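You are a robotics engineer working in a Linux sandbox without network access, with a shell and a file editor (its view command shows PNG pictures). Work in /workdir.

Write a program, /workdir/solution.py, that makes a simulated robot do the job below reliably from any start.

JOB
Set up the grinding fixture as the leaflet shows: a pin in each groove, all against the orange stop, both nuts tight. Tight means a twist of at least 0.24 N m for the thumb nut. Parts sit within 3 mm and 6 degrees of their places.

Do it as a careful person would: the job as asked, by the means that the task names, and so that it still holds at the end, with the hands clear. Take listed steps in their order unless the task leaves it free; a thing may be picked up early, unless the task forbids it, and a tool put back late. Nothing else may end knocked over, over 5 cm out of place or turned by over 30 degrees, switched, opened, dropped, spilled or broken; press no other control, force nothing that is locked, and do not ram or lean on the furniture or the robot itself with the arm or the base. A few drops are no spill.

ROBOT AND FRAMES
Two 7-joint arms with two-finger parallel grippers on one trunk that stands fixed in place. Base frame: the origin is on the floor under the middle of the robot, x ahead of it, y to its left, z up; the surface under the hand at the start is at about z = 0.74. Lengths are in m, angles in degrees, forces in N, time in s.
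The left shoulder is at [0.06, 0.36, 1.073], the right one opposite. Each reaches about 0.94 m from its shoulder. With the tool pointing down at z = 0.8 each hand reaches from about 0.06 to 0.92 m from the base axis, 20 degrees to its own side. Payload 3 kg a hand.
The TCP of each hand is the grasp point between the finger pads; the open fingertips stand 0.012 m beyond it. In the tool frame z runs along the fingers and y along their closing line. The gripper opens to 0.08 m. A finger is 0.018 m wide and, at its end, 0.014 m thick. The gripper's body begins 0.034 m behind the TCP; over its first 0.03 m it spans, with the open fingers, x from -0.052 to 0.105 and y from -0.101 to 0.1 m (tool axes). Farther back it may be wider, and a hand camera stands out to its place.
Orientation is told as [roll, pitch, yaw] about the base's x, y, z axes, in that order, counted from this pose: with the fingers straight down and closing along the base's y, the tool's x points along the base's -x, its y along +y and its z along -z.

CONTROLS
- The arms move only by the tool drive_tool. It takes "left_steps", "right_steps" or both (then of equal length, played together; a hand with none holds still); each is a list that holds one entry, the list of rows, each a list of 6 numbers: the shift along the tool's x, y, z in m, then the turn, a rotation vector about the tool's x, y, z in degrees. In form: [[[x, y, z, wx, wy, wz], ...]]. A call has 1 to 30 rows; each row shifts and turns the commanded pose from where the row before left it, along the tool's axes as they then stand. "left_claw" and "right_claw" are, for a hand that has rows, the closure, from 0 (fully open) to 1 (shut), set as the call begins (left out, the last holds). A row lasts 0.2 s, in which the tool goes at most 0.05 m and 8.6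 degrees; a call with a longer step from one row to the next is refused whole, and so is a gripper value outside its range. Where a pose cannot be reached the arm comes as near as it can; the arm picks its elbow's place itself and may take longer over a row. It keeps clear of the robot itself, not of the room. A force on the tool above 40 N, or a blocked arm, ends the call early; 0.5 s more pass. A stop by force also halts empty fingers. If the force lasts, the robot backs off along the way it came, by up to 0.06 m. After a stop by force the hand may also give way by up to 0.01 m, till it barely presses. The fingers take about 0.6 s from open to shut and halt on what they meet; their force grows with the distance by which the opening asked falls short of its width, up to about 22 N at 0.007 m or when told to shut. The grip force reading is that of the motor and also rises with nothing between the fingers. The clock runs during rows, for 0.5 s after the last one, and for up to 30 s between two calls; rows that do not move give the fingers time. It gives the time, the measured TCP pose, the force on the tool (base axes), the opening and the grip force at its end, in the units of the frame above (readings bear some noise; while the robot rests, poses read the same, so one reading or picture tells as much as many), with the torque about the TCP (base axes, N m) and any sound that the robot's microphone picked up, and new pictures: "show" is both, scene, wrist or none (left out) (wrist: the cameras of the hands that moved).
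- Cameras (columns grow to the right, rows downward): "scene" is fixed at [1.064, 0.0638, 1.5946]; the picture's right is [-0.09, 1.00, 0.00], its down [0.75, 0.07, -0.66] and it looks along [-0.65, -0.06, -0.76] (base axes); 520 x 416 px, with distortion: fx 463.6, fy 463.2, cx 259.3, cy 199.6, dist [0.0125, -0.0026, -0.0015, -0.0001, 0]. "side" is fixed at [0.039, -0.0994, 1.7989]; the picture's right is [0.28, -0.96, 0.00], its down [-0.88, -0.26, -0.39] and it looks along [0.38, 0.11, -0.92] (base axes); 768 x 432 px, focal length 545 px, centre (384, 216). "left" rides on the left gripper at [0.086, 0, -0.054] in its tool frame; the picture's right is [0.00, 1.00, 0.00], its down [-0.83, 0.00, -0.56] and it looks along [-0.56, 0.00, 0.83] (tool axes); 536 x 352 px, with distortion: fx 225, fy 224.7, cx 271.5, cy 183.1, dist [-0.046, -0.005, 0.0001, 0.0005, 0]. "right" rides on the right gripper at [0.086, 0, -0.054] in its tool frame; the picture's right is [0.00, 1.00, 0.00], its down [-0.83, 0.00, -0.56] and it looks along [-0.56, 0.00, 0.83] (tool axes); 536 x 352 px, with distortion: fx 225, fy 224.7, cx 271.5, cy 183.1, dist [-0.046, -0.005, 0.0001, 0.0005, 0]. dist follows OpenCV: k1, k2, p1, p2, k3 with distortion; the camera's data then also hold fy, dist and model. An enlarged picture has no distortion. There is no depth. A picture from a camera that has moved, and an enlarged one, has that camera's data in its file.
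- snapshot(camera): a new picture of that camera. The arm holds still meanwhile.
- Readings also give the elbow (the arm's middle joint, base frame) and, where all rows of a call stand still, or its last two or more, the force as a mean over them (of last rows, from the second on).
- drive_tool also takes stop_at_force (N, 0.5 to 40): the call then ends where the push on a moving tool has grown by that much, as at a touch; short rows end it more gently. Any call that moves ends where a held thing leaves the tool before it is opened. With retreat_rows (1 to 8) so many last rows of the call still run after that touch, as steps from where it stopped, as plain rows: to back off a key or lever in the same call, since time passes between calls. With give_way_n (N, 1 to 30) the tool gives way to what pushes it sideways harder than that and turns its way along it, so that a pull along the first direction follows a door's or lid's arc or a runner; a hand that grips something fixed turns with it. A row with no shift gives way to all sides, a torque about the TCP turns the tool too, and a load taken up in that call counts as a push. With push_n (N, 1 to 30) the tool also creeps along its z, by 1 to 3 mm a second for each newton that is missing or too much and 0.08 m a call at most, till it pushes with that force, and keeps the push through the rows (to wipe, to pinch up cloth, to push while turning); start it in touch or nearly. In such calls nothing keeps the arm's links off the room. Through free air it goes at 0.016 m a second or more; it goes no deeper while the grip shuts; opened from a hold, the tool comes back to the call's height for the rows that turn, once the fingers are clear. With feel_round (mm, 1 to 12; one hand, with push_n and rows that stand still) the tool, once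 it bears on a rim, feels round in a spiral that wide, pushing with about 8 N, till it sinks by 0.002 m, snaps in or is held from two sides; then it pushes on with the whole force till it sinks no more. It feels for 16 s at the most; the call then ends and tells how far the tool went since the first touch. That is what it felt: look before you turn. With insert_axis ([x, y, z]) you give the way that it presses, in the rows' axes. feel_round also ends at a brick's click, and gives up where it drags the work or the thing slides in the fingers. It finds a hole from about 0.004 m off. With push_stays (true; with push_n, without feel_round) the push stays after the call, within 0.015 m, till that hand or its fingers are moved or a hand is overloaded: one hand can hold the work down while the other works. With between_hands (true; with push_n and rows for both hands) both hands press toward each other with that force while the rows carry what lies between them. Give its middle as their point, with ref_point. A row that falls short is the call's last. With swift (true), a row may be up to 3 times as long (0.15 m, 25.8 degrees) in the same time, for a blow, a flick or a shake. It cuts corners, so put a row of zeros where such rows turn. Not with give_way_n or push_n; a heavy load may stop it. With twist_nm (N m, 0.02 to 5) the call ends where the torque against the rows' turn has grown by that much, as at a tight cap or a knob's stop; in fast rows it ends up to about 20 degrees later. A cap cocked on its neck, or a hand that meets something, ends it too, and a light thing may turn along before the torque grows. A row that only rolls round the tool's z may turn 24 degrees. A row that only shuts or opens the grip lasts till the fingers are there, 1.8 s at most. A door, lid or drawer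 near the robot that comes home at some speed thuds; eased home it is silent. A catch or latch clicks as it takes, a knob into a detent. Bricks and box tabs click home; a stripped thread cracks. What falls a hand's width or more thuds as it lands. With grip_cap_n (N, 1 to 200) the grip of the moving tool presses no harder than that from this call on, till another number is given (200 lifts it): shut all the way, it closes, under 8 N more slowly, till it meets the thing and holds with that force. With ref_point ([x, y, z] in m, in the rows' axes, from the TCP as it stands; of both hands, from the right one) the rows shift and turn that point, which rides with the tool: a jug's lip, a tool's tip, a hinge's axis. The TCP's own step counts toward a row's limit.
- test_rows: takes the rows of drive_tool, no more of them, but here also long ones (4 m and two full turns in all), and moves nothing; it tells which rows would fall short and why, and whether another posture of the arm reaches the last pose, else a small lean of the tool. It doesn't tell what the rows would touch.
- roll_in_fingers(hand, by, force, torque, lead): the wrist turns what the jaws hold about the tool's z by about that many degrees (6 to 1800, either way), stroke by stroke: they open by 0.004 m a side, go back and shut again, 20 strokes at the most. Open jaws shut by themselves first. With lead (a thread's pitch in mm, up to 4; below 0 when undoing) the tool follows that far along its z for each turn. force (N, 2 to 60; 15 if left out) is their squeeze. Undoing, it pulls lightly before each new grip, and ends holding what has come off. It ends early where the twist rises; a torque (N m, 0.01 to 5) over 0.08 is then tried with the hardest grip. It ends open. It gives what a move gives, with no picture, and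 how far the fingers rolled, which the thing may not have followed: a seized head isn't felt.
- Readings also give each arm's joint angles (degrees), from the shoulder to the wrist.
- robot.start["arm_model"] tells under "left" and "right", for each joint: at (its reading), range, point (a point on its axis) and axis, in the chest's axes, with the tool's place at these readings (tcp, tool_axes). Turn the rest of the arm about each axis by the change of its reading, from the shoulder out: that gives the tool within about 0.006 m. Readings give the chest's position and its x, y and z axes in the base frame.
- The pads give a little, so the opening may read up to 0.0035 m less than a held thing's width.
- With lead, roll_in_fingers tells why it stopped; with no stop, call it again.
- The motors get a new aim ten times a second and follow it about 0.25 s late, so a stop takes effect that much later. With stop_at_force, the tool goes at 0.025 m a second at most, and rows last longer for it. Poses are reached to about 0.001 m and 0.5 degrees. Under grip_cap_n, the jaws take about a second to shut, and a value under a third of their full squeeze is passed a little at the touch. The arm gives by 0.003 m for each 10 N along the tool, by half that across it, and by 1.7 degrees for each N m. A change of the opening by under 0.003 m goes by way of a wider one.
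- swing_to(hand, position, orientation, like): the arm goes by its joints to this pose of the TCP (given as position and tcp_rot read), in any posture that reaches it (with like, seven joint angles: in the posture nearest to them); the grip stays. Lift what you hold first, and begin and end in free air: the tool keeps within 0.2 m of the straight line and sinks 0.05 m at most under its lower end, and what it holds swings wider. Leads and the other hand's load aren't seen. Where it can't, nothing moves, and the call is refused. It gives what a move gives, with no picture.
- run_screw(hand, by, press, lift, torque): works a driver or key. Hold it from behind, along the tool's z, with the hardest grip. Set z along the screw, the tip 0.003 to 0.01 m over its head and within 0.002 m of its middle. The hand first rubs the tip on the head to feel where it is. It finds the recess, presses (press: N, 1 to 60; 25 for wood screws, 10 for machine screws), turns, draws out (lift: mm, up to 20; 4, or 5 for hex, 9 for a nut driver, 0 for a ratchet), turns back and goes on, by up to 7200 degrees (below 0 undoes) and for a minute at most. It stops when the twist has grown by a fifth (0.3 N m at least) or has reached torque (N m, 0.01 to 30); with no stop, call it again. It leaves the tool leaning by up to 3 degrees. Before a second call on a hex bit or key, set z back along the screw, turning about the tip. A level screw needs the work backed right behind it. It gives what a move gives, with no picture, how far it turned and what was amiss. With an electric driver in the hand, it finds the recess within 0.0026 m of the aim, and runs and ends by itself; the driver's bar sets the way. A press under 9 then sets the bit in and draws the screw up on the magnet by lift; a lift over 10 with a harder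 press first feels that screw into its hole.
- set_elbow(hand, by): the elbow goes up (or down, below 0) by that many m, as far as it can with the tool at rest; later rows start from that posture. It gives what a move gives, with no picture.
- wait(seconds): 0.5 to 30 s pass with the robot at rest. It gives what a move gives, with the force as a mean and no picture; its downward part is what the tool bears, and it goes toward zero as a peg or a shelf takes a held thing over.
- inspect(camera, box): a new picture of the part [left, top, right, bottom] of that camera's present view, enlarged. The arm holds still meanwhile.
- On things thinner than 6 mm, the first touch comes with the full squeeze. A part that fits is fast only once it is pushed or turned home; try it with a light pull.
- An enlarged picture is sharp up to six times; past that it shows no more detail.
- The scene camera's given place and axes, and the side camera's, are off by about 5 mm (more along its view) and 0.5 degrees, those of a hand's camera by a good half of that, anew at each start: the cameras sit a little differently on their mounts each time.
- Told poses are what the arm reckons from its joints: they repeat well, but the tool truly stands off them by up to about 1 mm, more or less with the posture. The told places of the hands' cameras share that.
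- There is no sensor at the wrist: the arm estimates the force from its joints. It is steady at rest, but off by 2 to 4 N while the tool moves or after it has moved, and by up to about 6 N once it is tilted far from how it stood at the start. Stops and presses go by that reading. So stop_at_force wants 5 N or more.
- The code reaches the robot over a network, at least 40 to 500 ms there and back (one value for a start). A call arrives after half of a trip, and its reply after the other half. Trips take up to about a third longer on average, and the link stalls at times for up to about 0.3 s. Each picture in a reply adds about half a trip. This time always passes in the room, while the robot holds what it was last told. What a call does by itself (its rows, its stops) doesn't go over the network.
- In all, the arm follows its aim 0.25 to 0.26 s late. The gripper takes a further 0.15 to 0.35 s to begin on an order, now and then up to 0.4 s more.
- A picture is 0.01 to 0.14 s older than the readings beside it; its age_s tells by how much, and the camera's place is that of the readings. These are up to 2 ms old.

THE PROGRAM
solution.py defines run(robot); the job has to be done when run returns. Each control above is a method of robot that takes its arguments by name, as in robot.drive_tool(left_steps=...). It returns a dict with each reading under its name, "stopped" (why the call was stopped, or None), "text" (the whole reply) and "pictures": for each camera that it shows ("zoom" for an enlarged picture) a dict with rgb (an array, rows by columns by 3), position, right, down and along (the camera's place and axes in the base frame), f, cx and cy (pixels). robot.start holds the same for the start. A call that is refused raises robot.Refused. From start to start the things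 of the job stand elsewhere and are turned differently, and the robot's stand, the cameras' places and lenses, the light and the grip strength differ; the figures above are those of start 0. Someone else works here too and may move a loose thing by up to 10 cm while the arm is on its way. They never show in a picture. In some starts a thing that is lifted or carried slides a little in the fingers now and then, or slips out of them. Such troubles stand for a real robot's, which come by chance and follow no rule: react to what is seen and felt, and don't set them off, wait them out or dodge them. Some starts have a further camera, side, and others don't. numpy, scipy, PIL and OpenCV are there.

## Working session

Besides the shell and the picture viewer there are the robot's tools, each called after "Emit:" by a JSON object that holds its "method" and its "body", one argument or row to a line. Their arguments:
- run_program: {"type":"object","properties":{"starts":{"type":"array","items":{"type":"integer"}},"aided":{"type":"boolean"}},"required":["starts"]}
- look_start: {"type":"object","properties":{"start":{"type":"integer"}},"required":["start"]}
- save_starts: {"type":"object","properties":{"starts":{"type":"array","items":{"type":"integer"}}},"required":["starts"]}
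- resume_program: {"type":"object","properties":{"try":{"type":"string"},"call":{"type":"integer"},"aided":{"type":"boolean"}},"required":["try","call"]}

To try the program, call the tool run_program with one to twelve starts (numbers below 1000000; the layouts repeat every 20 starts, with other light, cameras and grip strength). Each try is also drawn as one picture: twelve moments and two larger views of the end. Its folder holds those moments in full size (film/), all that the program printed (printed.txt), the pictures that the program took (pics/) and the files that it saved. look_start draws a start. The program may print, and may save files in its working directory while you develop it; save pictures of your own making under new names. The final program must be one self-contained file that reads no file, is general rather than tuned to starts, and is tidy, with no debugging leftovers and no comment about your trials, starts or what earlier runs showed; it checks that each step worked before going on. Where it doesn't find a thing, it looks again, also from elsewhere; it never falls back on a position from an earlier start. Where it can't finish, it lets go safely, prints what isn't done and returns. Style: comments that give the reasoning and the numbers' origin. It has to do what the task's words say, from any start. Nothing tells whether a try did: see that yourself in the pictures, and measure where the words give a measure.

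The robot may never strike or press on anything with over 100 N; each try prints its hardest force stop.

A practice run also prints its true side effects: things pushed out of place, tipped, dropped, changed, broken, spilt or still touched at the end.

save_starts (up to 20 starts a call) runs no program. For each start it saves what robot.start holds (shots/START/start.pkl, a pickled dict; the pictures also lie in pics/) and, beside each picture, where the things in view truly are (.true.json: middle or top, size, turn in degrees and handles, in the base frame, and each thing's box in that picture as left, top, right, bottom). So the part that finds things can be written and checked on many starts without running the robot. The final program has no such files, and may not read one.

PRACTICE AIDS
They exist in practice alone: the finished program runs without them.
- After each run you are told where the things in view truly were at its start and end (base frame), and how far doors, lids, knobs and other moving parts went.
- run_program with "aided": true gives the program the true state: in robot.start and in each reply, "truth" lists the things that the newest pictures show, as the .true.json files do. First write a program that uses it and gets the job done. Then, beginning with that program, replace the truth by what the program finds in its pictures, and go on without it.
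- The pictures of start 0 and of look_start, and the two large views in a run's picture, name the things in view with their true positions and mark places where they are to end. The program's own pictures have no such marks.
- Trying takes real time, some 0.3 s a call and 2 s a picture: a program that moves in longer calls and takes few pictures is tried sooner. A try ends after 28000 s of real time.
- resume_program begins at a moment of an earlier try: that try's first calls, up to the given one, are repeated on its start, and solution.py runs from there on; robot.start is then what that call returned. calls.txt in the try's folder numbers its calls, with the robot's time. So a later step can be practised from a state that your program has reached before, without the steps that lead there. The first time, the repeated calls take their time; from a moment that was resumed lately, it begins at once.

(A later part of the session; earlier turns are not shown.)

View /workdir/view/a.png

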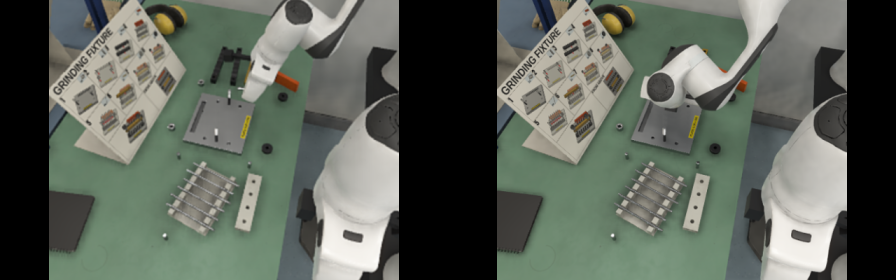

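```bash
cd /workdir && wc -l src/*.py && cat src/a_head.py src/b_shapes.py
```

```text
   183 src/a_head.py
   170 src/b_shapes.py
   163 src/c_edges.py
   172 src/d_find.py
   167 src/e_hand.py
   193 src/f_plan.py
   296 src/g_place.py
   150 src/h_seek.py
   561 src/i_job.py
    35 src/z_dev.py
  2090 total
"""Set up the grinding fixture in the order of the leaflet.

Dowels, vee bars, stop, pins, brass bar, collars, thumb nuts.  Only the two hand cameras are used:
they survey the table, are calibrated on the base plate, and measure each part on the table, in the
fingers and in its place by fitting its edges.  Lengths are in m, angles in degrees unless said.
"""
import itertools

import cv2
import numpy as np
from scipy.ndimage import maximum_filter1d
from scipy.optimize import least_squares
from scipy.spatial import ConvexHull
from scipy.spatial.transform import Rotation

TABLE = 0.740                    # height of the table, from the job's description
UP = np.array([0.0, 0.0, 1.0])


class Trouble(Exception):
    """A step did not work out; the message says how."""


# ---------------------------------------------------------------------------------------------
# Poses (4 x 4 matrices) and boxes
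# ---------------------------------------------------------------------------------------------

def shift(x=0.0, y=0.0, z=0.0):
    pose = np.eye(4)
    pose[:3, 3] = x, y, z
    return pose


def turn(x=0.0, y=0.0, z=0.0):
    """Turn by a rotation vector in degrees."""
    pose = np.eye(4)
    pose[:3, :3] = Rotation.from_rotvec([x, y, z], degrees=True).as_matrix()
    return pose


def flat(x, y, z, yaw=0.0):
    """Pose of something that stands level."""
    return shift(x, y, z) @ turn(z=yaw)


def raised(pose, by):
    return shift(z=by) @ pose


def inverse(pose):
    return np.linalg.inv(pose)


def apply(pose, points):
    return np.asarray(points, float) @ pose[:3, :3].T + pose[:3, 3]


def rotation_vector(pose):
    return Rotation.from_matrix(pose[:3, :3]).as_rotvec(degrees=True)


def heading(pose):
    """Direction of the pose's x axis, seen from above."""
    return np.degrees(np.arctan2(pose[1, 0], pose[0, 0]))


def wrap(angle, period=360.0):
    return (angle + period / 2) % period - period / 2


def unit(vectors):
    return vectors / (np.linalg.norm(vectors, axis=-1, keepdims=True) + 1e-12)


DOWNWARD = np.diag([-1.0, 1.0, -1.0, 1.0])       # the tool's axes at roll = pitch = yaw = 0


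def tool_pose(position, yaw, lean=0.0):
    """The tool, turned about the vertical and leaning about its closing line."""
    return flat(*position, yaw) @ turn(y=lean) @ DOWNWARD


def box(x, y, z):
    """A box from its three spans, as (pose of the middle, half sizes)."""
    spans = np.array([x, y, z], float)
    return shift(*spans.mean(1)), abs(spans[:, 1] - spans[:, 0]) / 2


def moved(pose, boxes):
    return [(pose @ middle, half) for middle, half in boxes]


def corners(boxes):
    signs = np.array(list(itertools.product((-1, 1), repeat=3)))
    return np.vstack([apply(middle, signs * half) for middle, half in boxes])


def clearance(first, second):
    """Least gap between two sets of boxes, by their separating axes (never over-estimated)."""
    if not first or not second:
        return 1.0
    (pose_a, half_a), (pose_b, half_b) = (map(np.array, zip(*boxes)) for boxes in (first, second))
    apart = pose_b[None, :, :3, 3] - pose_a[:, None, :3, 3]
    rough = np.linalg.norm(apart, axis=2) - np.add.outer(*(np.linalg.norm(h, axis=1) for h in (half_a, half_b)))
    i, j = np.nonzero(rough < 0.05)                # only near pairs are worth the exact test
    if len(i) == 0:
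        return 0.05
    a, b = pose_a[i, :3, :3].transpose(0, 2, 1), pose_b[j, :3, :3].transpose(0, 2, 1)
    axes = unit(np.concatenate([a, b, np.cross(a[:, :, None], b[:, None]).reshape(-1, 9, 3)], 1))
    gaps = abs(axes @ apart[i, j][..., None]) - abs(axes @ a.transpose(0, 2, 1)) @ half_a[i][..., None] \
        - abs(axes @ b.transpose(0, 2, 1)) @ half_b[j][..., None]
    gaps[np.linalg.norm(axes, axis=2) < 0.5] = -1.0      # parallel edges give no axis
    return min(0.05, gaps.max(1).min())


def entering(starts, ends, middle, half):
    """At what share of its way each line enters the box; infinite if it does not."""
    into = inverse(middle)
    starts = apply(into, starts)
    way = apply(into, ends) - starts + 1e-12
    low, high = (-half - starts) / way, (half - starts) / way
    enter, leave = np.minimum(low, high).max(-1), np.maximum(low, high).min(-1)
    return np.where((enter < leave) & (leave > 0), enter, np.inf)


def hidden(eye, points, boxes):
    """Which of the points have one of the boxes between them and the eye."""
    return np.any([entering(eye, points, *each) < 1 for each in boxes], 0)


def surface(boxes, spacing=0.011):
    """Points all over the faces of the boxes."""
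    points = []
    for middle, half in boxes:
        grid = np.array(list(itertools.product(*(np.linspace(-1, 1, int(2 * h / spacing) + 2) for h in half))))
        points.append(apply(middle, grid[abs(grid).max(1) == 1] * half))
    return np.vstack(points)


class Relief:
    """The heights of the things on the table, each widened by a margin, on a 4 mm grid."""
    CELL, CORNER, SIZE = 0.004, np.array([-0.1, -0.9]), (360, 450)

    def __init__(self, boxes, margin):
        self.heights = np.full(self.SIZE, TABLE)
        for middle, half in boxes:
            half = half + margin * (1 - abs(middle[2, :3]))
            cells = self.cells(corners([(middle, half)]))
            i, j = np.mgrid[cells[0].min():cells[0].max() + 1, cells[1].min():cells[1].max() + 1]
            floor = np.dstack([np.dstack([i, j]) * self.CELL + self.CORNER, np.full(i.shape, TABLE)])
            self.heights[i, j] = np.maximum(self.heights[i, j], TABLE + 1 - entering(floor + UP, floor, middle, half))

    def cells(self, points):
        cells = np.clip(np.rint((points[..., :2] - self.CORNER) / self.CELL).astype(int), 0, np.array(self.SIZE) - 1)
        return cells[..., 0], cells[..., 1]

    def under(self, points):
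        return self.heights[self.cells(points)]

    def lift(self, points):
        """By how much a set of points has to rise to lie on top of all things."""
        return (self.under(points) - points[..., 2]).max(-1)


def finger_boxes(opening):
    """The fingers in the tool frame: 14 mm thick at the pads, 26 mm thick farther up."""
    inner = opening / 2
    return [box((-wide, wide), (side * inner, side * (inner + thick)), z)
            for side in (-1, 1)
            for wide, thick, z in ((0.009, 0.0145, (-0.005, 0.012)), (0.010, 0.0205, (-0.013, -0.005)),
                                   (0.0105, 0.026, (-0.034, -0.013)))]


# The rest of the hand in the tool frame: body, connector, camera, wrist with its lug.
HAND_BODY = [box((-0.021, 0.021), (-0.102, 0.102), (-0.110, -0.034)),
             box((-0.052, -0.020), (-0.017, 0.017), (-0.080, -0.043)),
             box((0.020, 0.108), (-0.015, 0.015), (-0.085, -0.047)),
             box((-0.050, 0.050), (-0.090, 0.090), (-0.160, -0.107)),
             box((-0.060, 0.060), (-0.060, 0.060), (-0.280, -0.160))]


def hand_boxes(tool, opening):
    return moved(tool, finger_boxes(opening) + HAND_BODY)


# ---------------------------------------------------------------------------------------------
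# The things of the job.  Their sizes were measured in close-up pictures from several sides.
# A thing's frame lies in the middle of its underside, with x along its length and z up.
# An edge is a row of samples: point, direction, and the normals of the two faces that meet there.
# ---------------------------------------------------------------------------------------------

def straight(start, end, face, other_face=None, spacing=0.002):
    start, end = np.array(start, float), np.array(end, float)
    count = max(3, int(np.linalg.norm(end - start) / spacing))
    points = start + np.outer((np.arange(count) + 0.5) / count, end - start)
    rest = np.r_[unit(end - start), face, face if other_face is None else other_face]
    return np.c_[points, np.tile(rest, (count, 1))]


def ring(z, radius, slopes=(0, 0), centre=(0, 0), count=36):
    """A level circle between two faces whose normals lean outward from the vertical by the slopes."""
    angle = np.arange(count) * 2 * np.pi / count
    out = np.c_[np.cos(angle), np.sin(angle), np.zeros(count)]
    faces = [np.cos(slope) * UP + np.sin(slope) * out for slope in np.radians(slopes)]
    return np.c_[[*centre, z] + radius * out, np.cross(UP, out), faces[0], faces[1]]


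def carried(pose, edges):
    return np.c_[apply(pose, edges[:, :3]), (edges[:, 3:].reshape(-1, 3) @ pose[:3, :3].T).reshape(-1, 9)]


def outline(x, y, z, face=UP, wall=False, spacing=0.002):
    """A level rectangle; with wall, the sides of a block are its second faces."""
    ends = [(x[0], y[0]), (x[1], y[0]), (x[1], y[1]), (x[0], y[1])]
    sides = [(0, -1, 0), (1, 0, 0), (0, 1, 0), (-1, 0, 0)]
    return np.vstack([straight((*ends[k], z), (*ends[(k + 1) % 4], z), face, sides[k] if wall else None, spacing)
                      for k in range(4)])


def uprights(length, width, z):
    return np.vstack([straight((a * length / 2, b * width / 2, z[0]), (a * length / 2, b * width / 2, z[1]),
                               (a, 0, 0), (0, b, 0), 0.001) for a in (-1, 1) for b in (-1, 1)])


def block(length, width, height):
    x, y = (-length / 2, length / 2), (-width / 2, width / 2)
    return np.vstack([outline(x, y, height, UP, True), outline(x, y, 0, -UP, True),
                      uprights(length, width, (0, height))])


class Shape:
    """Sharp edges, round walls (start, end, radius) and bounding boxes of one kind of thing.

    The edges of the underside only count when the thing has fallen over.
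    """

    def __init__(self, name, size, edges, walls=(), boxes=None, underside=()):
        self.name, self.size, self.edges, self.walls = name, np.array(size), np.vstack(edges), walls
        self.underside = underside
        self.round = size[0] == size[1]
        self.boxes = boxes or [box((-size[0] / 2, size[0] / 2), (-size[1] / 2, size[1] / 2), (0, size[2]))]
        self.kind, self.upright = self, np.eye(4)       # the thing the right way up, and its pose in this frame

    def tipped(self, turning):
        """The same thing lying on another face, with its frame again in the middle of the underside."""
        size = np.round(abs(turning[:3, :3]) @ self.size, 6)
        upright = shift(z=size[2] / 2) @ turning @ shift(z=-self.size[2] / 2)
        other = Shape(self.name, size, [carried(upright, edges) for edges in (self.edges, *self.underside)],
                      [(*apply(upright, wall[:2]), wall[2]) for wall in self.walls])
        other.kind, other.upright = self, upright
        return other

    def seen_from(self, eye):
        """Points and directions of the edges and contours that face an eye (in the thing's frame)."""
        sight = unit(eye - self.edges[:, :3])
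        facing = np.maximum((sight * self.edges[:, 6:9]).sum(1), (sight * self.edges[:, 9:]).sum(1))
        rows = [self.edges[facing > 0.12]]
        for start, end, radius in self.walls:
            start, end = np.array(start, float), np.array(end, float)
            axis = unit(end - start)
            toward = eye - start - axis * ((eye - start) @ axis)
            near = min(radius / (np.linalg.norm(toward) + 1e-9), 1.0)
            for side in (-1, 1):
                out = radius * (near * unit(toward) + side * np.sqrt(1 - near ** 2) * np.cross(axis, unit(toward)))
                rows.append(straight(start + out, end + out, UP, spacing=max(0.0015, np.linalg.norm(end - start) / 40)))
        rows = np.vstack(rows)
        return rows[:, :3], rows[:, 3:6]


# The plate's frame lies on its top, midway between the studs, with x toward the slot.
PLATE_TOP = TABLE + 0.016
STUD_Y, STUD_TOP = 0.076, 0.070          # dowel holes and the bars' holes have the studs' spacing
VEE_X = 0.038
SLOT_X = 0.083
GROOVES = (np.arange(6) - 2.5) * 0.022
PLATE_X, PLATE_Y = (-0.0848, 0.1018), (-0.100, 0.100)
LABEL_X, LABEL_Y = (-0.082, -0.068), (-0.045, 0.045)

PLATE = Shape("plate", (0.187, 0.200, 0.016),
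              [outline(PLATE_X, PLATE_Y, 0), outline((0.0752, 0.0907), (-0.0655, 0.0655), 0)]
              + [ring(0, 0.0053, centre=(a * VEE_X, b * STUD_Y), count=24) for a in (-1, 1) for b in (-1, 1)],
              walls=[((0, b * STUD_Y, 0.004), (0, b * STUD_Y, 0.022), 0.005) for b in (-1, 1)],
              boxes=[box(PLATE_X, PLATE_Y, (-0.016, -0.001))]
              + [box((-0.005, 0.005), (b * STUD_Y - 0.005, b * STUD_Y + 0.005), (0, STUD_TOP)) for b in (-1, 1)])

DOWEL = Shape("dowel", (0.010, 0.010, 0.032),
              [ring(0.032, 0.0038, (0, 45)), ring(0.0308, 0.005, (45, 90)),
               ring(0.0012, 0.005, (90, 135)), ring(0, 0.0038, (135, 180))],
              walls=[((0, 0, 0.002), (0, 0, 0.030), 0.005)])

COLLAR = Shape("collar", (0.022, 0.022, 0.016),
               [ring(0.016, 0.0102, (0, 45)), ring(0.0152, 0.011, (45, 90)), ring(0.016, 0.0062),
                ring(0.015, 0.0052, (-45, -45)), ring(0.0008, 0.011, (90, 135)), ring(0, 0.0102, (135, 180)),
                ring(0, 0.0062, (180, 180))],
               walls=[((0, 0, 0.001), (0, 0, 0.015), 0.011)])

# The knurled head is 12 mm high and stands on a boss; its radius here is the knurls' mean.
NUT = Shape("thumb nut", (0.034, 0.034, 0.020),
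            [ring(0.020, 0.0166, (0, 90), count=60), ring(0.020, 0.0052), ring(0.008, 0.0166, (90, 180), count=48)])


def vee_edges():
    """The block's edges, with the top ones cut where the 11 mm wide, 5.4 mm deep grooves cross."""
    edges = block(0.176, 0.020, 0.022)
    cut = (edges[:, 2] > 0.0219) & (abs(edges[:, :1] - GROOVES).min(1) < 0.0055)
    flanks = [straight((x + a * 0.0055, b * 0.010, 0.022), (x, b * 0.010, 0.0166), unit(np.array([-a, 0, 1.0])),
                       spacing=0.0015) for x in GROOVES for a in (-1, 1) for b in (-1, 1)]
    rims = [straight((x + a * 0.0055, -0.010, 0.022), (x + a * 0.0055, 0.010, 0.022), UP, spacing=0.004)
            for x in GROOVES for a in (-1, 1)]
    return [edges[~cut]] + flanks + rims + [ring(0.022, 0.0054, centre=(a * STUD_Y, 0)) for a in (-1, 1)]


VEE = Shape("vee bar", (0.176, 0.020, 0.022), vee_edges(),
            underside=[ring(0, 0.0058, (180, 180), (a * STUD_Y, 0)) for a in (-1, 1)])
BRASS = Shape("brass bar", (0.180, 0.022, 0.016),
              [block(0.1798, 0.0218, 0.016)] + [ring(0.016, 0.0055, centre=(a * STUD_Y, 0)) for a in (-1, 1)])
# The stop's edges are rounded, so they show 0.25 mm inside the block.
STOP = Shape("stop", (0.130, 0.014, 0.042),
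             [outline((-0.06475, 0.06475), (-0.00675, 0.00675), 0.04175, UP, True),
              uprights(0.1295, 0.0135, (0.006, 0.041))],
             underside=[outline((-0.06475, 0.06475), (-0.00675, 0.00675), 0.00025, -UP, True)])

PIN_RADIUS, PIN_LENGTH = 0.003175, 0.150
PIN = Shape("pin", (PIN_LENGTH, 2 * PIN_RADIUS, 2 * PIN_RADIUS),
            [carried(shift(a * PIN_LENGTH / 2, 0, PIN_RADIUS) @ turn(y=90 * a), edge) for a in (-1, 1)
             for edge in (ring(0, 0.00255, (0, 45), count=30), ring(-0.0006, PIN_RADIUS, (45, 90), count=30))],
            walls=[((-0.074, 0, PIN_RADIUS), (0.074, 0, PIN_RADIUS), PIN_RADIUS)])

# How a part may lie after a fall.  Only the vee bar and the nut differ upside down.
LIES = {DOWEL: [DOWEL, DOWEL.tipped(turn(y=90))],
        COLLAR: [COLLAR, COLLAR.tipped(turn(y=90))],
        NUT: [NUT, NUT.tipped(turn(y=90)), NUT.tipped(turn(x=180))],
        VEE: [VEE, VEE.tipped(turn(x=90)), VEE.tipped(turn(x=180))],
        BRASS: [BRASS, BRASS.tipped(turn(x=90))],
        STOP: [STOP, STOP.tipped(turn(x=90))],
        PIN: [PIN]}

HOLDER = Shape("dowel holder", (0.164, 0.040, 0.016),
               [block(0.164, 0.040, 0.016)] + [ring(0.016, 0.0053, centre=(x, 0)) for x in (-0.06, -0.02, 0.02, 0.06)])

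# The rack's frame has x along the pins, which lie 28 mm apart in two combs.
RACK_PLACES = (np.arange(6) - 2.5) * 0.028
RACK_BED = 0.0238                        # height of a pin's underside in the rack
RACK = Shape("pin rack", (0.110, 0.174, 0.028),
             [outline(sorted((a * 0.041, a * 0.055)), (max(y - 0.0085, -0.087), min(y + 0.0085, 0.087)), 0.028)
              for a in (-1, 1) for y in (np.arange(7) - 3) * 0.028],
             boxes=[box((-0.062, 0.062), (-0.087, 0.087), (0, 0.008))]
             + [box((a * 0.041, a * 0.055), (-0.087, 0.087), (0, 0.028)) for a in (-1, 1)])

# The leaflet's frame lies on the middle of its foot; it is 0.42 m wide and leans back by 31 degrees.
LEAFLET = Shape("leaflet", (0.02, 0.42, 0.0), [straight((0, -0.21, 0), (0, 0.21, 0), UP)],
                boxes=moved(turn(y=31), [box((0, 0.03), (-0.212, 0.212), (0, 0.30))])
                + [box((0.06, 0.30), (-0.212, 0.212), (0, 0.09)), box((0.14, 0.25), (-0.212, 0.212), (0, 0.23))])
```

```bash
cd /workdir && cat src/e_hand.py src/g_place.py
```

```text
# ---------------------------------------------------------------------------------------------
# One arm with its gripper and camera
# ---------------------------------------------------------------------------------------------

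FULL_OPENING = 0.080
STILL = [0.0] * 6


class Hand:
    def __init__(self, robot, side):
        self.robot, self.side, self.reading = robot, side, robot.start
        self.sign = 1 if side == "left" else -1
        self.shoulder = np.array([0.06, self.sign * 0.36, 1.073])
        self.rest = tool_pose((0.36, self.sign * 0.41, 1.08), 0)      # clear of the other arm and the wall
        self.frame = np.eye(4)           # corrects this arm's reckoning so that both agree on the plate
        self.lens = lens = robot.start["pictures"][side]
        camera = np.eye(4)
        camera[:3] = np.c_[lens["right"], lens["down"], lens["along"], lens["position"]]
        self.mount = inverse(self.pose) @ camera
        self.part, self.held = None, None                # what the fingers hold, and its pose in the tool's frame

    @property
    def pose(self):
        return self.frame @ self.told

    @property
    def told(self):
        pose = shift(*self.reading[self.side + "_position"])
        pose[:3, :3] = Rotation.from_euler("xyz", self.reading[self.side + "_tcp_rot"], degrees=True).as_matrix()
        return pose @ DOWNWARD

    @property
    def opening(self):
        return self.reading[self.side + "_grip_width"]

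    def wrist(self, tool):
        """Distance from shoulder to wrist, and the last joint's turn from the middle of its range."""
        back = apply(tool, (0, 0, -0.207)) - self.shoulder       # link lengths from the arm's model
        wrist = back - 0.088 * unit(back - tool[:3, 2] * (back @ tool[:3, 2]))
        yaw = np.degrees(np.arctan2(-tool[0, 1], tool[1, 1]))
        azimuth = np.degrees(np.arctan2(back[1], back[0]))
        return np.linalg.norm(wrist), wrap(yaw - azimuth + self.sign * 45), azimuth

    def yaw(self, tool):
        """The tool's yaw, counted the way round that the last joint can go."""
        _, joint, azimuth = self.wrist(tool)
        return joint + azimuth - self.sign * 45

    def strain(self, tool):
        """0 for an easy pose, more near the arm's limits (0.719 m, 164 degrees), infinite at them.

        Reaching far across counts too, since that is where the other arm rests.  A hand that lies
        nearly level may not point back toward its shoulder.
        """
        distance, joint, _ = self.wrist(tool)
        across = -self.sign * tool[1, 3]
        backward = tool[2, 2] > -0.7 and tool[:2, 2] @ unit(tool[:2, 3] - self.shoulder[:2]) < -0.2
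        if not 0.225 < distance < 0.716 or abs(joint) > 152 or across > 0.22 or backward:
            return np.inf
        return max(0, distance - 0.675) / 0.01 + max(0, distance - 0.705) / 0.001 + max(0, 0.26 - distance) / 0.02 \
            + max(0, abs(joint) - 120) / 20 + max(0, across - 0.12) / 0.05

    def between(self, start, end, step=0.045, count=None):
        """Poses along the straight line: so many, or else as many as the rows' limits ask for."""
        yaws = self.yaw(start), self.yaw(end)
        tilts = [turn(z=-yaw) @ pose for yaw, pose in zip(yaws, (start, end))]
        tilting = rotation_vector(inverse(tilts[0]) @ tilts[1])
        way = end[:3, 3] - start[:3, 3]
        angle = abs(yaws[1] - yaws[0]) + np.linalg.norm(tilting)
        count = count or int(max(np.linalg.norm(way) / step, angle / 8)) + 1
        poses = []
        for part in np.arange(1, count + 1) / count:
            poses.append(turn(z=yaws[0] + part * (yaws[1] - yaws[0])) @ tilts[0] @ turn(*part * tilting))
            poses[-1][:3, 3] = start[:3, 3] + part * way
        return poses

    def call(self, rows, opening=None, **options):
        """Play rows; returns why the call was stopped, or None."""
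        if opening is not None:
            options[self.side + "_claw"] = float(np.clip(1 - opening / FULL_OPENING, 0, 1))
        for first in range(0, len(rows), 30):
            self.reading = self.robot.drive_tool(**{self.side + "_steps": [rows[first:first + 30]]}, **options)
            trace(self, options)  # DEV
            stopped = self.reading["stopped"]
            if self.part and (stopped or not self.holds(self.part.shape)):
                self.check_load(stopped or "")
            if stopped:
                return stopped
        return None

    def check_load(self, stopped):
        """Once the fingers have had time to shut, they tell whether the load is still there."""
        if "left the tool" in stopped or not self.holds(self.part.shape):
            self.reading = self.robot.wait(seconds=1.5)
            if self.opening < 0.002:
                part, self.part = self.part, None
                part.lose(self.pose @ self.held)
                raise Trouble("the %s slipped out of the fingers" % part.shape.name)

    def holds(self, shape):
        """The pads give, so the opening reads up to 3.5 mm less than the width."""
        return -0.0042 < self.opening - shape.size[1] < 0.002

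    def move(self, *goals, step=0.045, **options):
        """Go through the poses in straight lines; returns why that was stopped, or None.

        The rows start from the measured pose, so each move also takes up what the last one missed.
        The arm moves in whole steps of 1 mm and 0.5 degrees: asking for less would make it hunt.
        """
        rows, last = [], self.pose
        turning = rotation_vector(goals[-1] @ inverse(last))
        end = goals[-1].copy() if np.linalg.norm(turning) > 3 else turn(*np.round(turning * 2) / 2) @ last
        end[:3, 3] = last[:3, 3] + np.round(goals[-1][:3, 3] - last[:3, 3], 3)
        for goal in (*goals[:-1], end):
            for pose in self.between(last, goal, step):
                change = inverse(last) @ pose
                rows.append([*change[:3, 3].tolist(), *rotation_vector(change).tolist()])
                last = pose
        return self.call(rows + [STILL] * 2, **options)

    def miss(self, goal):
        return np.linalg.norm(self.pose[:3, 3] - goal[:3, 3])

    @property
    def askew(self):
        """The third joint's turn, which takes the elbow out of the arm's upright plane."""
        return abs(self.reading[self.side + "_joint angles"][2])

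    def raise_elbow(self):
        """From move to move the elbow drifts sideways, and there is a wall beside the table."""
        if self.askew > 20:
            self.reading = self.robot.set_elbow(hand=self.side, by=0.2)
            trace(self, 'ELBOW')  # DEV

    def swing_to_rest(self):
        """Go to rest by the joints, into the plain posture in which all links lie in one upright plane."""
        azimuth = self.wrist(self.rest)[2]
        self.reading = self.robot.swing_to(hand=self.side, position=self.rest[:3, 3].tolist(), orientation=[0, 0, 0],
                                           like=[azimuth, -25, 0, 145, 0, 60, azimuth])
        trace(self, 'SWING')  # DEV

    def set_fingers(self, opening):
        self.call([STILL], opening)

    def look(self, points=None):
        """An enlarged picture of the points, or else of all that the camera sees above the fingers."""
        height, width = self.lens["rgb"].shape[:2]
        if points is None:
            return [self.picture([left, 0, left + 2 * width // 3, 2 * height // 3]) for left in (0, width // 3)]
        local = apply(inverse(self.pose @ self.mount), points)
        slopes = np.clip(local[:, :2] / np.maximum(local[:, 2:], 0.01), -1.5, 1.5)
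        k1, k2 = self.lens.get("dist", (0, 0))[:2]
        square = (slopes ** 2).sum(1, keepdims=True)
        pixels = slopes * (1 + k1 * square + k2 * square ** 2) * self.lens["f"] + [self.lens["cx"], self.lens["cy"]]
        size = np.array([width, height])
        low, high = np.clip(pixels.min(0), 0, size), np.clip(pixels.max(0), 0, size)
        half = np.maximum(high - low, size / 6) / 2            # six times is as sharp as it gets
        middle = np.clip((low + high) / 2, half, size - half)
        return self.picture(np.rint(np.r_[middle - half, middle + half]).astype(int).tolist())

    def picture(self, part):
        return View(self.robot.inspect(camera=self.side, box=part)["pictures"]["zoom"], self)

    def look_at(self, shape, pose, margin=0.008):
        return self.look(corners([(middle, half + margin) for middle, half in moved(pose, shape.boxes)]))


# ---------------------------------------------------------------------------------------------
# What is known of the table, and moving and looking over it
# ---------------------------------------------------------------------------------------------

CLEAR_HEIGHT = PLATE_TOP + STUD_TOP + 0.016      # what is higher than this passes over the fixture
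CARRY_HEIGHT = 0.022     # a load goes low, for a short fall; yet it is out of the fingers before it would drag
SEEN = 0.3               # a part that is there shows over 0.4 of its edges, bare table under 0.2
TABLE_AREA = (0.2, 1.05), (-0.65, 0.65)          # as far as the arms reach
COUNTS = {BRASS: 1, STOP: 1, VEE: 2, NUT: 2, COLLAR: 2, DOWEL: 4}      # the leaflet's list, large things first


def displacement(shape, first, second):
    """How far any corner of the thing moves from the first pose to the second."""
    return np.linalg.norm(corners(moved(first, shape.boxes)) - corners(moved(second, shape.boxes)), axis=1).max()


def over(tool, height=CLEAR_HEIGHT):
    """The pose straight above this one in which the empty hand passes over the fixture."""
    return raised(tool, max(0.05, max(height, CLEAR_HEIGHT) - corners(hand_boxes(tool, 0.04)[:6])[:, 2].min()))


class Workplace:
    def __init__(self, robot):
        self.robot = robot
        self.hands = self.right, self.left = Hand(robot, "right"), Hand(robot, "left")
        self.fixed = {}                  # the poses of plate, leaflet, rack and holder
        self.parts, self.clutter, self.surveys = [], [], 0
        self.table, self.walls = None, []                # the lines of the table's outline; boxes past its ends

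    def known(self, without=None):
        return [each for shape, pose in self.fixed.items() for each in moved(pose, shape.boxes)] \
            + [each for part in self.parts if part is not without for each in part.boxes]

    def obstacles(self, without=None):
        return self.known(without) + self.clutter + self.walls

    def blockers(self, without=None):
        """What may hide a part; a little smaller, so as not to swallow the edges that touch it."""
        return [(middle, half - 0.001) for middle, half in self.known(without)]

    def inland(self, points):
        """How far inside the table's edge each point is."""
        return -(points[..., :2] @ self.table[:, :2].T + self.table[:, 2]).max(-1)

    def other(self, hand):
        return self.left if hand is self.right else self.right

    # -- moving ---------------------------------------------------------------------------------

    def route(self, hand, goal, step, obstacles):
        """Poses that take hand and load over all things to above the goal.

        Of a fan of curves, the one is taken that is short, low and within the arm's reach.
        """
        relief = Relief(obstacles, 0.008)
        load = moved(hand.held, hand.part.shape.boxes) if hand.part else []
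        line = np.array([hand.pose] + hand.between(hand.pose, goal, count=80))
        hull = surface(finger_boxes(hand.opening if load else FULL_OPENING) + HAND_BODY + load)
        points = hull @ line[:, :3, :3].transpose(0, 2, 1) + line[:, None, :3, 3]
        options = []
        for swerve in itertools.product(np.arange(-4, 5) * 0.05, repeat=2):
            bend = np.outer(np.sin(np.linspace(0, np.pi, len(line))), (*swerve, 0))
            lift = relief.lift(points + bend[:, None]) + CARRY_HEIGHT
            if not load:
                lift = np.maximum(np.maximum(lift, CLEAR_HEIGHT - points[..., 2].min(1)), 0)
            path = line[:, :3, 3] + bend + np.outer(lift, UP)
            path[:, 2] = np.minimum(np.maximum.accumulate(path[:, 2]), np.maximum.accumulate(path[::-1, 2])[::-1])
            strides = np.linalg.norm(np.diff(path, axis=0), axis=1)
            # What falls from higher up, or near the table's edge, is more likely to get away.
            toll = 1 + (path[1:, 2] - path[:, 2].min()) / 0.04 + 20 * ramp(-self.inland(path[1:]), -0.11, 0) ** 2 \
                if load else 1
            options.append((((strides + 0.001) * toll).sum(), strides.sum(), path))
        for _, length, path in sorted(options, key=lambda option: option[0]):
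            stride = int(np.clip(80 * step / (length + 1e-6), 1, 8))
            poses = line.copy()
            poses[:, :3, 3] = path
            poses[:, 2, 3] = maximum_filter1d(path[:, 2], 2 * stride + 1)
            poses = [*poses[:-1:stride], poses[-1]]
            if all(0.215 < hand.wrist(pose)[0] < 0.718 for pose in poses[2:-2]):
                return poses
        raise Trouble("there is no free way for the %s hand" % hand.side)

    def travel(self, hand, goal, opening=None, alone=True):
        """Up, across and down to the goal.  The other arm is sent out of the way first."""
        other = self.other(hand)
        if alone:
            self.park(other)
        hand.raise_elbow()
        # With a load the arm feels its way, since a load that has slid might catch on something.
        care = {"step": 0.02, "stop_at_force": 15} if hand.part else {"step": 0.045}
        poses = self.route(hand, goal, care["step"], self.obstacles())
        stopped = opening is not None and hand.miss(poses[0]) > 0.005 and hand.move(poses.pop(0))
        stopped = stopped or hand.move(*poses, goal, opening=opening, **care)
        if not stopped and hand.miss(goal) > 0.003:
            stopped = hand.move(goal)
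        if stopped or hand.miss(goal) > 0.004:
            raise Trouble("the %s hand did not get there (%s)" % (hand.side, stopped or "out of reach"))

    def park(self, hand):
        """An arm that has run a joint to its end gets out of that by rising and swinging."""
        if hand.miss(hand.rest) > 0.01:
            try:
                self.travel(hand, hand.rest, alone=False)
            except Trouble:
                if hand.part:
                    raise
                hand.move(raised(hand.pose, max(0, 1.0 - hand.pose[2, 3])))
            if hand.askew > 12 or hand.miss(hand.rest) > 0.01:
                hand.swing_to_rest()

    # -- looking --------------------------------------------------------------------------------

    def survey(self):
        """Pictures of the whole table from 0.36 m above it, which is over the leaflet's top.

        Each survey looks from other places than the one before.
        """
        views, aside = [], (0, 0.05, -0.05)[self.surveys % 3]
        self.surveys += 1
        for hand, y in ((self.left, 0.3), (self.right, -0.3), (self.right, 0.0)):
            for x, lean in ((0.44, 20), (0.62, 0)):
                tool, eye = tool_pose((0, 0, 0), 0, lean), np.array([x + aside, y + aside, 1.10])
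                self.travel(hand, shift(*eye - (tool @ hand.mount)[:3, 3]) @ tool, FULL_OPENING)
                views += hand.look()
        keep('survey', views)  # DEV
        return views

    def calibrate(self, hand):
        """Learn where the camera sits on the hand; returns the plate's pose as this arm reckons it."""
        views, plates, rough = [], [], self.fixed[PLATE]
        for x, y, z, yaw, lean in ((-0.04, 0, 0.144, 0, 0), (-0.10, -0.08, 0.174, 0, -20), (0, -0.03, 0.164, 90, 0),
                                   (-0.07, 0.04, 0.164, 90, 25), (-0.02, -0.04, 0.174, 170, 0)):
            tool = tool_pose(rough[:3, 3] + (x, -hand.sign * y, z), -hand.sign * yaw, lean)
            while hand.strain(tool) > 2 and tool[0, 3] > 0.3:
                tool = shift(*0.01 * unit(hand.shoulder - tool[:3, 3]) * [1, 1, 0]) @ tool
            self.travel(hand, tool)
            view = hand.look(corners(moved(rough, [box(PLATE_X, PLATE_Y, (0, 0))])))
            plate, _ = search_pose(view, PLATE, rough, (0.014, 0.014, 0.008, 0, 0, 3), pitch=0.002)
            plate, share = fit_pose([view], PLATE, plate, (0.004, 0.004, 0.004, 1, 1, 1),
                                    windows=(2, 1.5, 1, 0.7, 0.5, 0.4, 0.4))
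            keep('cal', [view], PLATE, plate, share=share)  # DEV
            if share > 0.65:
                views.append(view)
                plates.append(plate)
        if len(views) < 3:
            raise Trouble("the %s camera does not see the plate well" % hand.side)
        hand.mount, plate, residual = solve_mount(views, plates, hand.mount, rough)
        dev('CAL', hand.side, len(views), residual * 1e3, plate[:3, 3] * 1e3, rotation_vector(plate))  # DEV
        return flat(*plate[:3, 3], heading(plate))

    def spot(self, views, shape, count):
        """Poses of up to so many things of this shape that stand on the table and are not known yet."""
        chart, found = Chart(views, *TABLE_AREA, 0.0015 if shape.round else 0.003), []
        for colour, x, y, yaw in chart.find(LOOKS[shape], count + 3, self.known(), 0.3):
            pose, edges = flat(x, y, TABLE, yaw), []
            near = sorted(views, key=lambda v: -len(v.edges(shape, pose, ())[0]) / v.pixel_size(pose[:3, 3]))[:2]
            if not shape.round:
                pose, _ = search_pose(near[0], shape, pose, (0.018, 0.018, 0, 0, 0, 5), pitch=0.002)
            for view in reversed(near):  # other things of that size and colour do not have these edges
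                pose, score = search_pose(view, shape, pose, (0.002, 0.002, 0, 0, 0, 0 if shape.round else 1))
                edges.append(score)
            dev('EDGES', shape.name, colour, edges, pose[:2, 3] * 1e3, heading(pose))  # DEV
            found.append((colour ** 2 * max(edges), pose))
        poses = []
        for score, pose in sorted(found, key=lambda each: -each[0]):
            if score > 0.15 and all(clearance(moved(pose, shape.boxes), moved(each, shape.boxes)) > -0.003 for each in poses):
                poses.append(pose)
        return poses[:count]

    def find_everything(self):
        views = self.survey()
        self.fixed, self.parts = {}, []
        chart = Chart(views, *TABLE_AREA, 0.003)
        for shape, height, least in ((PLATE, PLATE_TOP, 0.45), (LEAFLET, TABLE, 0.7)):
            for _, x, y, yaw in chart.find(LOOKS[shape], 1, self.known(), least):
                self.fixed[shape] = flat(x, y, height, yaw)
        if PLATE not in self.fixed:
            raise Trouble("the plate is not in sight")
        plates = [self.calibrate(hand) for hand in self.hands]
        self.fixed[PLATE] = flat(*plates[0][:2, 3], PLATE_TOP, heading(plates[0]))
        for hand, plate in zip(self.hands, plates):
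            hand.frame = self.fixed[PLATE] @ inverse(plate) @ hand.frame
        for _, x, y, yaw in chart.find(LOOKS[LEAFLET], 1, least=0.7):      # again, now that the cameras are known
            self.fixed[LEAFLET] = flat(x, y, TABLE, yaw)
        for again in (False, True):
            views = self.survey() if again else views
            for shape, count in {RACK: 1, HOLDER: 1, **COUNTS}.items():
                count -= sum(part.shape is shape for part in self.parts) + (shape in self.fixed)
                for pose in self.spot(views, shape, count) if count else ():
                    if shape in COUNTS:
                        self.parts.append(Part(shape, pose))
                    else:
                        self.fixed[shape] = pose
                    if shape is RACK:
                        self.parts += [Part(PIN, pose @ shift(0, y, RACK_BED)) for y in RACK_PLACES]
            if len(self.parts) == sum(COUNTS.values()) + len(RACK_PLACES):
                break
        if RACK not in self.fixed:
            raise Trouble("the pin rack is not in sight")
        self.map_clutter(Chart(views, *TABLE_AREA, 0.003))

    def map_clutter(self, chart):
        outline_points, self.clutter = chart.table_and_clutter(self.known())
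        self.table = ConvexHull(outline_points).equations
        # What lies beyond the table's ends is not surveyed, so it is taken as solid.
        ends = min(outline_points[:, 1].min(), -0.51) - 0.03, max(outline_points[:, 1].max(), 0.51) + 0.03
        self.walls = [box((0, 1.2), (y, 1.3 * y), (TABLE, TABLE + 0.9)) for y in ends]
        dev('CLUTTER', outline_points.min(0), outline_points.max(0), [(np.round(m[:2, 3] * 100).astype(int).tolist(), np.round(h * 200).astype(int).tolist()) for m, h in self.clutter])  # DEV

    def look_round(self, target, radius, count, details=()):
        """Pictures of a ball round the target from as many different sides as the nearer arm reaches.

        details are sets of points, of which close-ups are taken as well.
        """
        options, obstacles = [], self.obstacles()
        distance = max(0.19, 2.1 * radius)       # the picture spans 26 degrees above and below its middle
        for hand, yaw, lean in itertools.product(self.hands, range(0, 360, 30), (0, 20)):
            tool = tool_pose((0, 0, 0), yaw, lean)
            camera = tool @ hand.mount
            sight = camera[:3, :3] @ unit(np.array([0, -0.23, 1]))
            tool = shift(*target - distance * sight - camera[:3, 3]) @ tool
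            if hand.strain(tool) < 1 and clearance(hand_boxes(tool, FULL_OPENING), obstacles) > 0.02 \
                    and not hidden(target - distance * sight, target, moved(self.fixed.get(LEAFLET, shift(x=9)), LEAFLET.boxes)):
                options.append((hand, tool, sight))
        if not options:
            return []
        hand = max(self.hands, key=lambda each: sum(option[0] is each for option in options)
                   * (1 + each.sign * target[1] / 0.2))
        options = [option[1:] for option in options if option[0] is hand]
        chosen = [min(options, key=lambda option: option[1][2] + option[0][0, 3] / 10)]      # the steepest first
        while len(chosen) < count:
            chosen.append(min(options, key=lambda option: max(option[1] @ sight for _, sight in chosen)))
        views = []
        for tool, _ in sorted(chosen, key=lambda option: hand.yaw(option[0])):
            self.travel(hand, tool, FULL_OPENING)
            views.append(hand.look(target + radius * np.vstack([np.eye(3), -np.eye(3)]) @ (tool @ hand.mount)[:3, :3].T))
            views += [hand.look(points) for points in details]
        return views

    def carry_along(self, shape, pose, parts):
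        """Note a new pose of the plate or the rack, and of the parts on it."""
        for part in parts:
            part.pose = pose @ inverse(self.fixed[shape]) @ part.pose
        self.fixed[shape] = pose

    def measure_rack(self):
        """Measure the rack and its pins from near by; the ends of the pins are not in line."""
        rough = self.fixed[RACK]
        pins = [part for part in self.parts if part.shape is PIN and not part.placed
                and clearance(part.boxes, moved(rough, RACK.boxes)) < 0]
        if not pins:
            return
        hand = self.left if rough[1, 3] > 0 else self.right
        self.travel(hand, flat(*rough[:3, 3], wrap(heading(rough), 180)) @ tool_pose((-0.03, 0, 0.15), 0), FULL_OPENING)
        view = hand.look_at(RACK, rough, 0.025)
        rack, _ = search_pose(view, RACK, rough, (0.02, 0.02, 0, 0, 0, 8), pitch=0.002)
        rack, share = fit_pose([view], RACK, rack, (0.003, 0.003, 0.0005, 0, 0, 2), windows=(1.5, 1, 0.6, 0.4, 0.3, 0.25))
        keep('rack', [view], RACK, rack, share=share)  # DEV
        dev('RACK', share, delta(rough, rack))  # DEV
        if share < SEEN:
            views = self.survey()
            self.carry_along(RACK, shift(x=9) @ rough, pins)         # so that it does not hide itself
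            self.carry_along(RACK, (self.spot(views, RACK, 1) + [rough])[0], pins)
            raise Trouble("the rack is not where it was")
        self.carry_along(RACK, rack, pins)
        for part in pins:
            pose, _ = search_pose(view, PIN, part.pose, (0.006, 0, 0, 0, 0, 0), pitch=0.0005)
            part.pose, share = fit_pose([view], PIN, pose, (0.001, 0.0003, 0, 0, 0, 0))
            dev('PIN', share, delta(pose, part.pose))  # DEV

    def measure_fixture(self):
        """After a mishap: the plate is not fastened, and a falling part may have knocked others out."""
        old, placed = self.fixed[PLATE], [part for part in self.parts if part.placed]
        views = self.look_round(old[:3, 3], 0.105, 3)
        if not views:
            raise Trouble("no camera gets a look at the plate")
        covers = [(middle, half - 0.001) for part in placed for middle, half in part.boxes]
        starts = [old] + [search_pose(view, PLATE, old, (0.036, 0.036, 0, 0, 0, 10), covers, 0.003)[0] for view in views]
        fits = [fit_pose(views, PLATE, start, (0.003, 0.003, 0, 0, 0, 2), moved(start @ inverse(old), covers),
                         windows=(2.5, 1.5, 1, 0.7, 0.5, 0.4, 0.4)) for start in starts]
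        plate, share = max(fits, key=lambda fit: fit[1])
        keep('plate', views, PLATE, plate, share=share)  # DEV
        dev('PLATE', share, delta(old, plate))  # DEV
        if share < SEEN:
            raise Trouble("the plate is not where it was")
        if displacement(PLATE, old, plate) > 0.0008:            # less than that is this measurement's own error
            self.carry_along(PLATE, plate, placed)
        for part in placed:
            others = self.blockers(part)
            shown, whole = (sum(len(view.edges(part.shape, part.pose, boxes)[0]) for view in views) for boxes in (others, ()))
            share = fit_pose(views, part.shape, part.pose, (0.001, 0.001, 0.0005, 0, 0, 0.5), others)[1]
            dev('AUDIT', part.shape.name, shown / max(whole, 1), share)  # DEV
            if shown > 0.5 * whole and share < SEEN:
                part.lose(part.pose)
```

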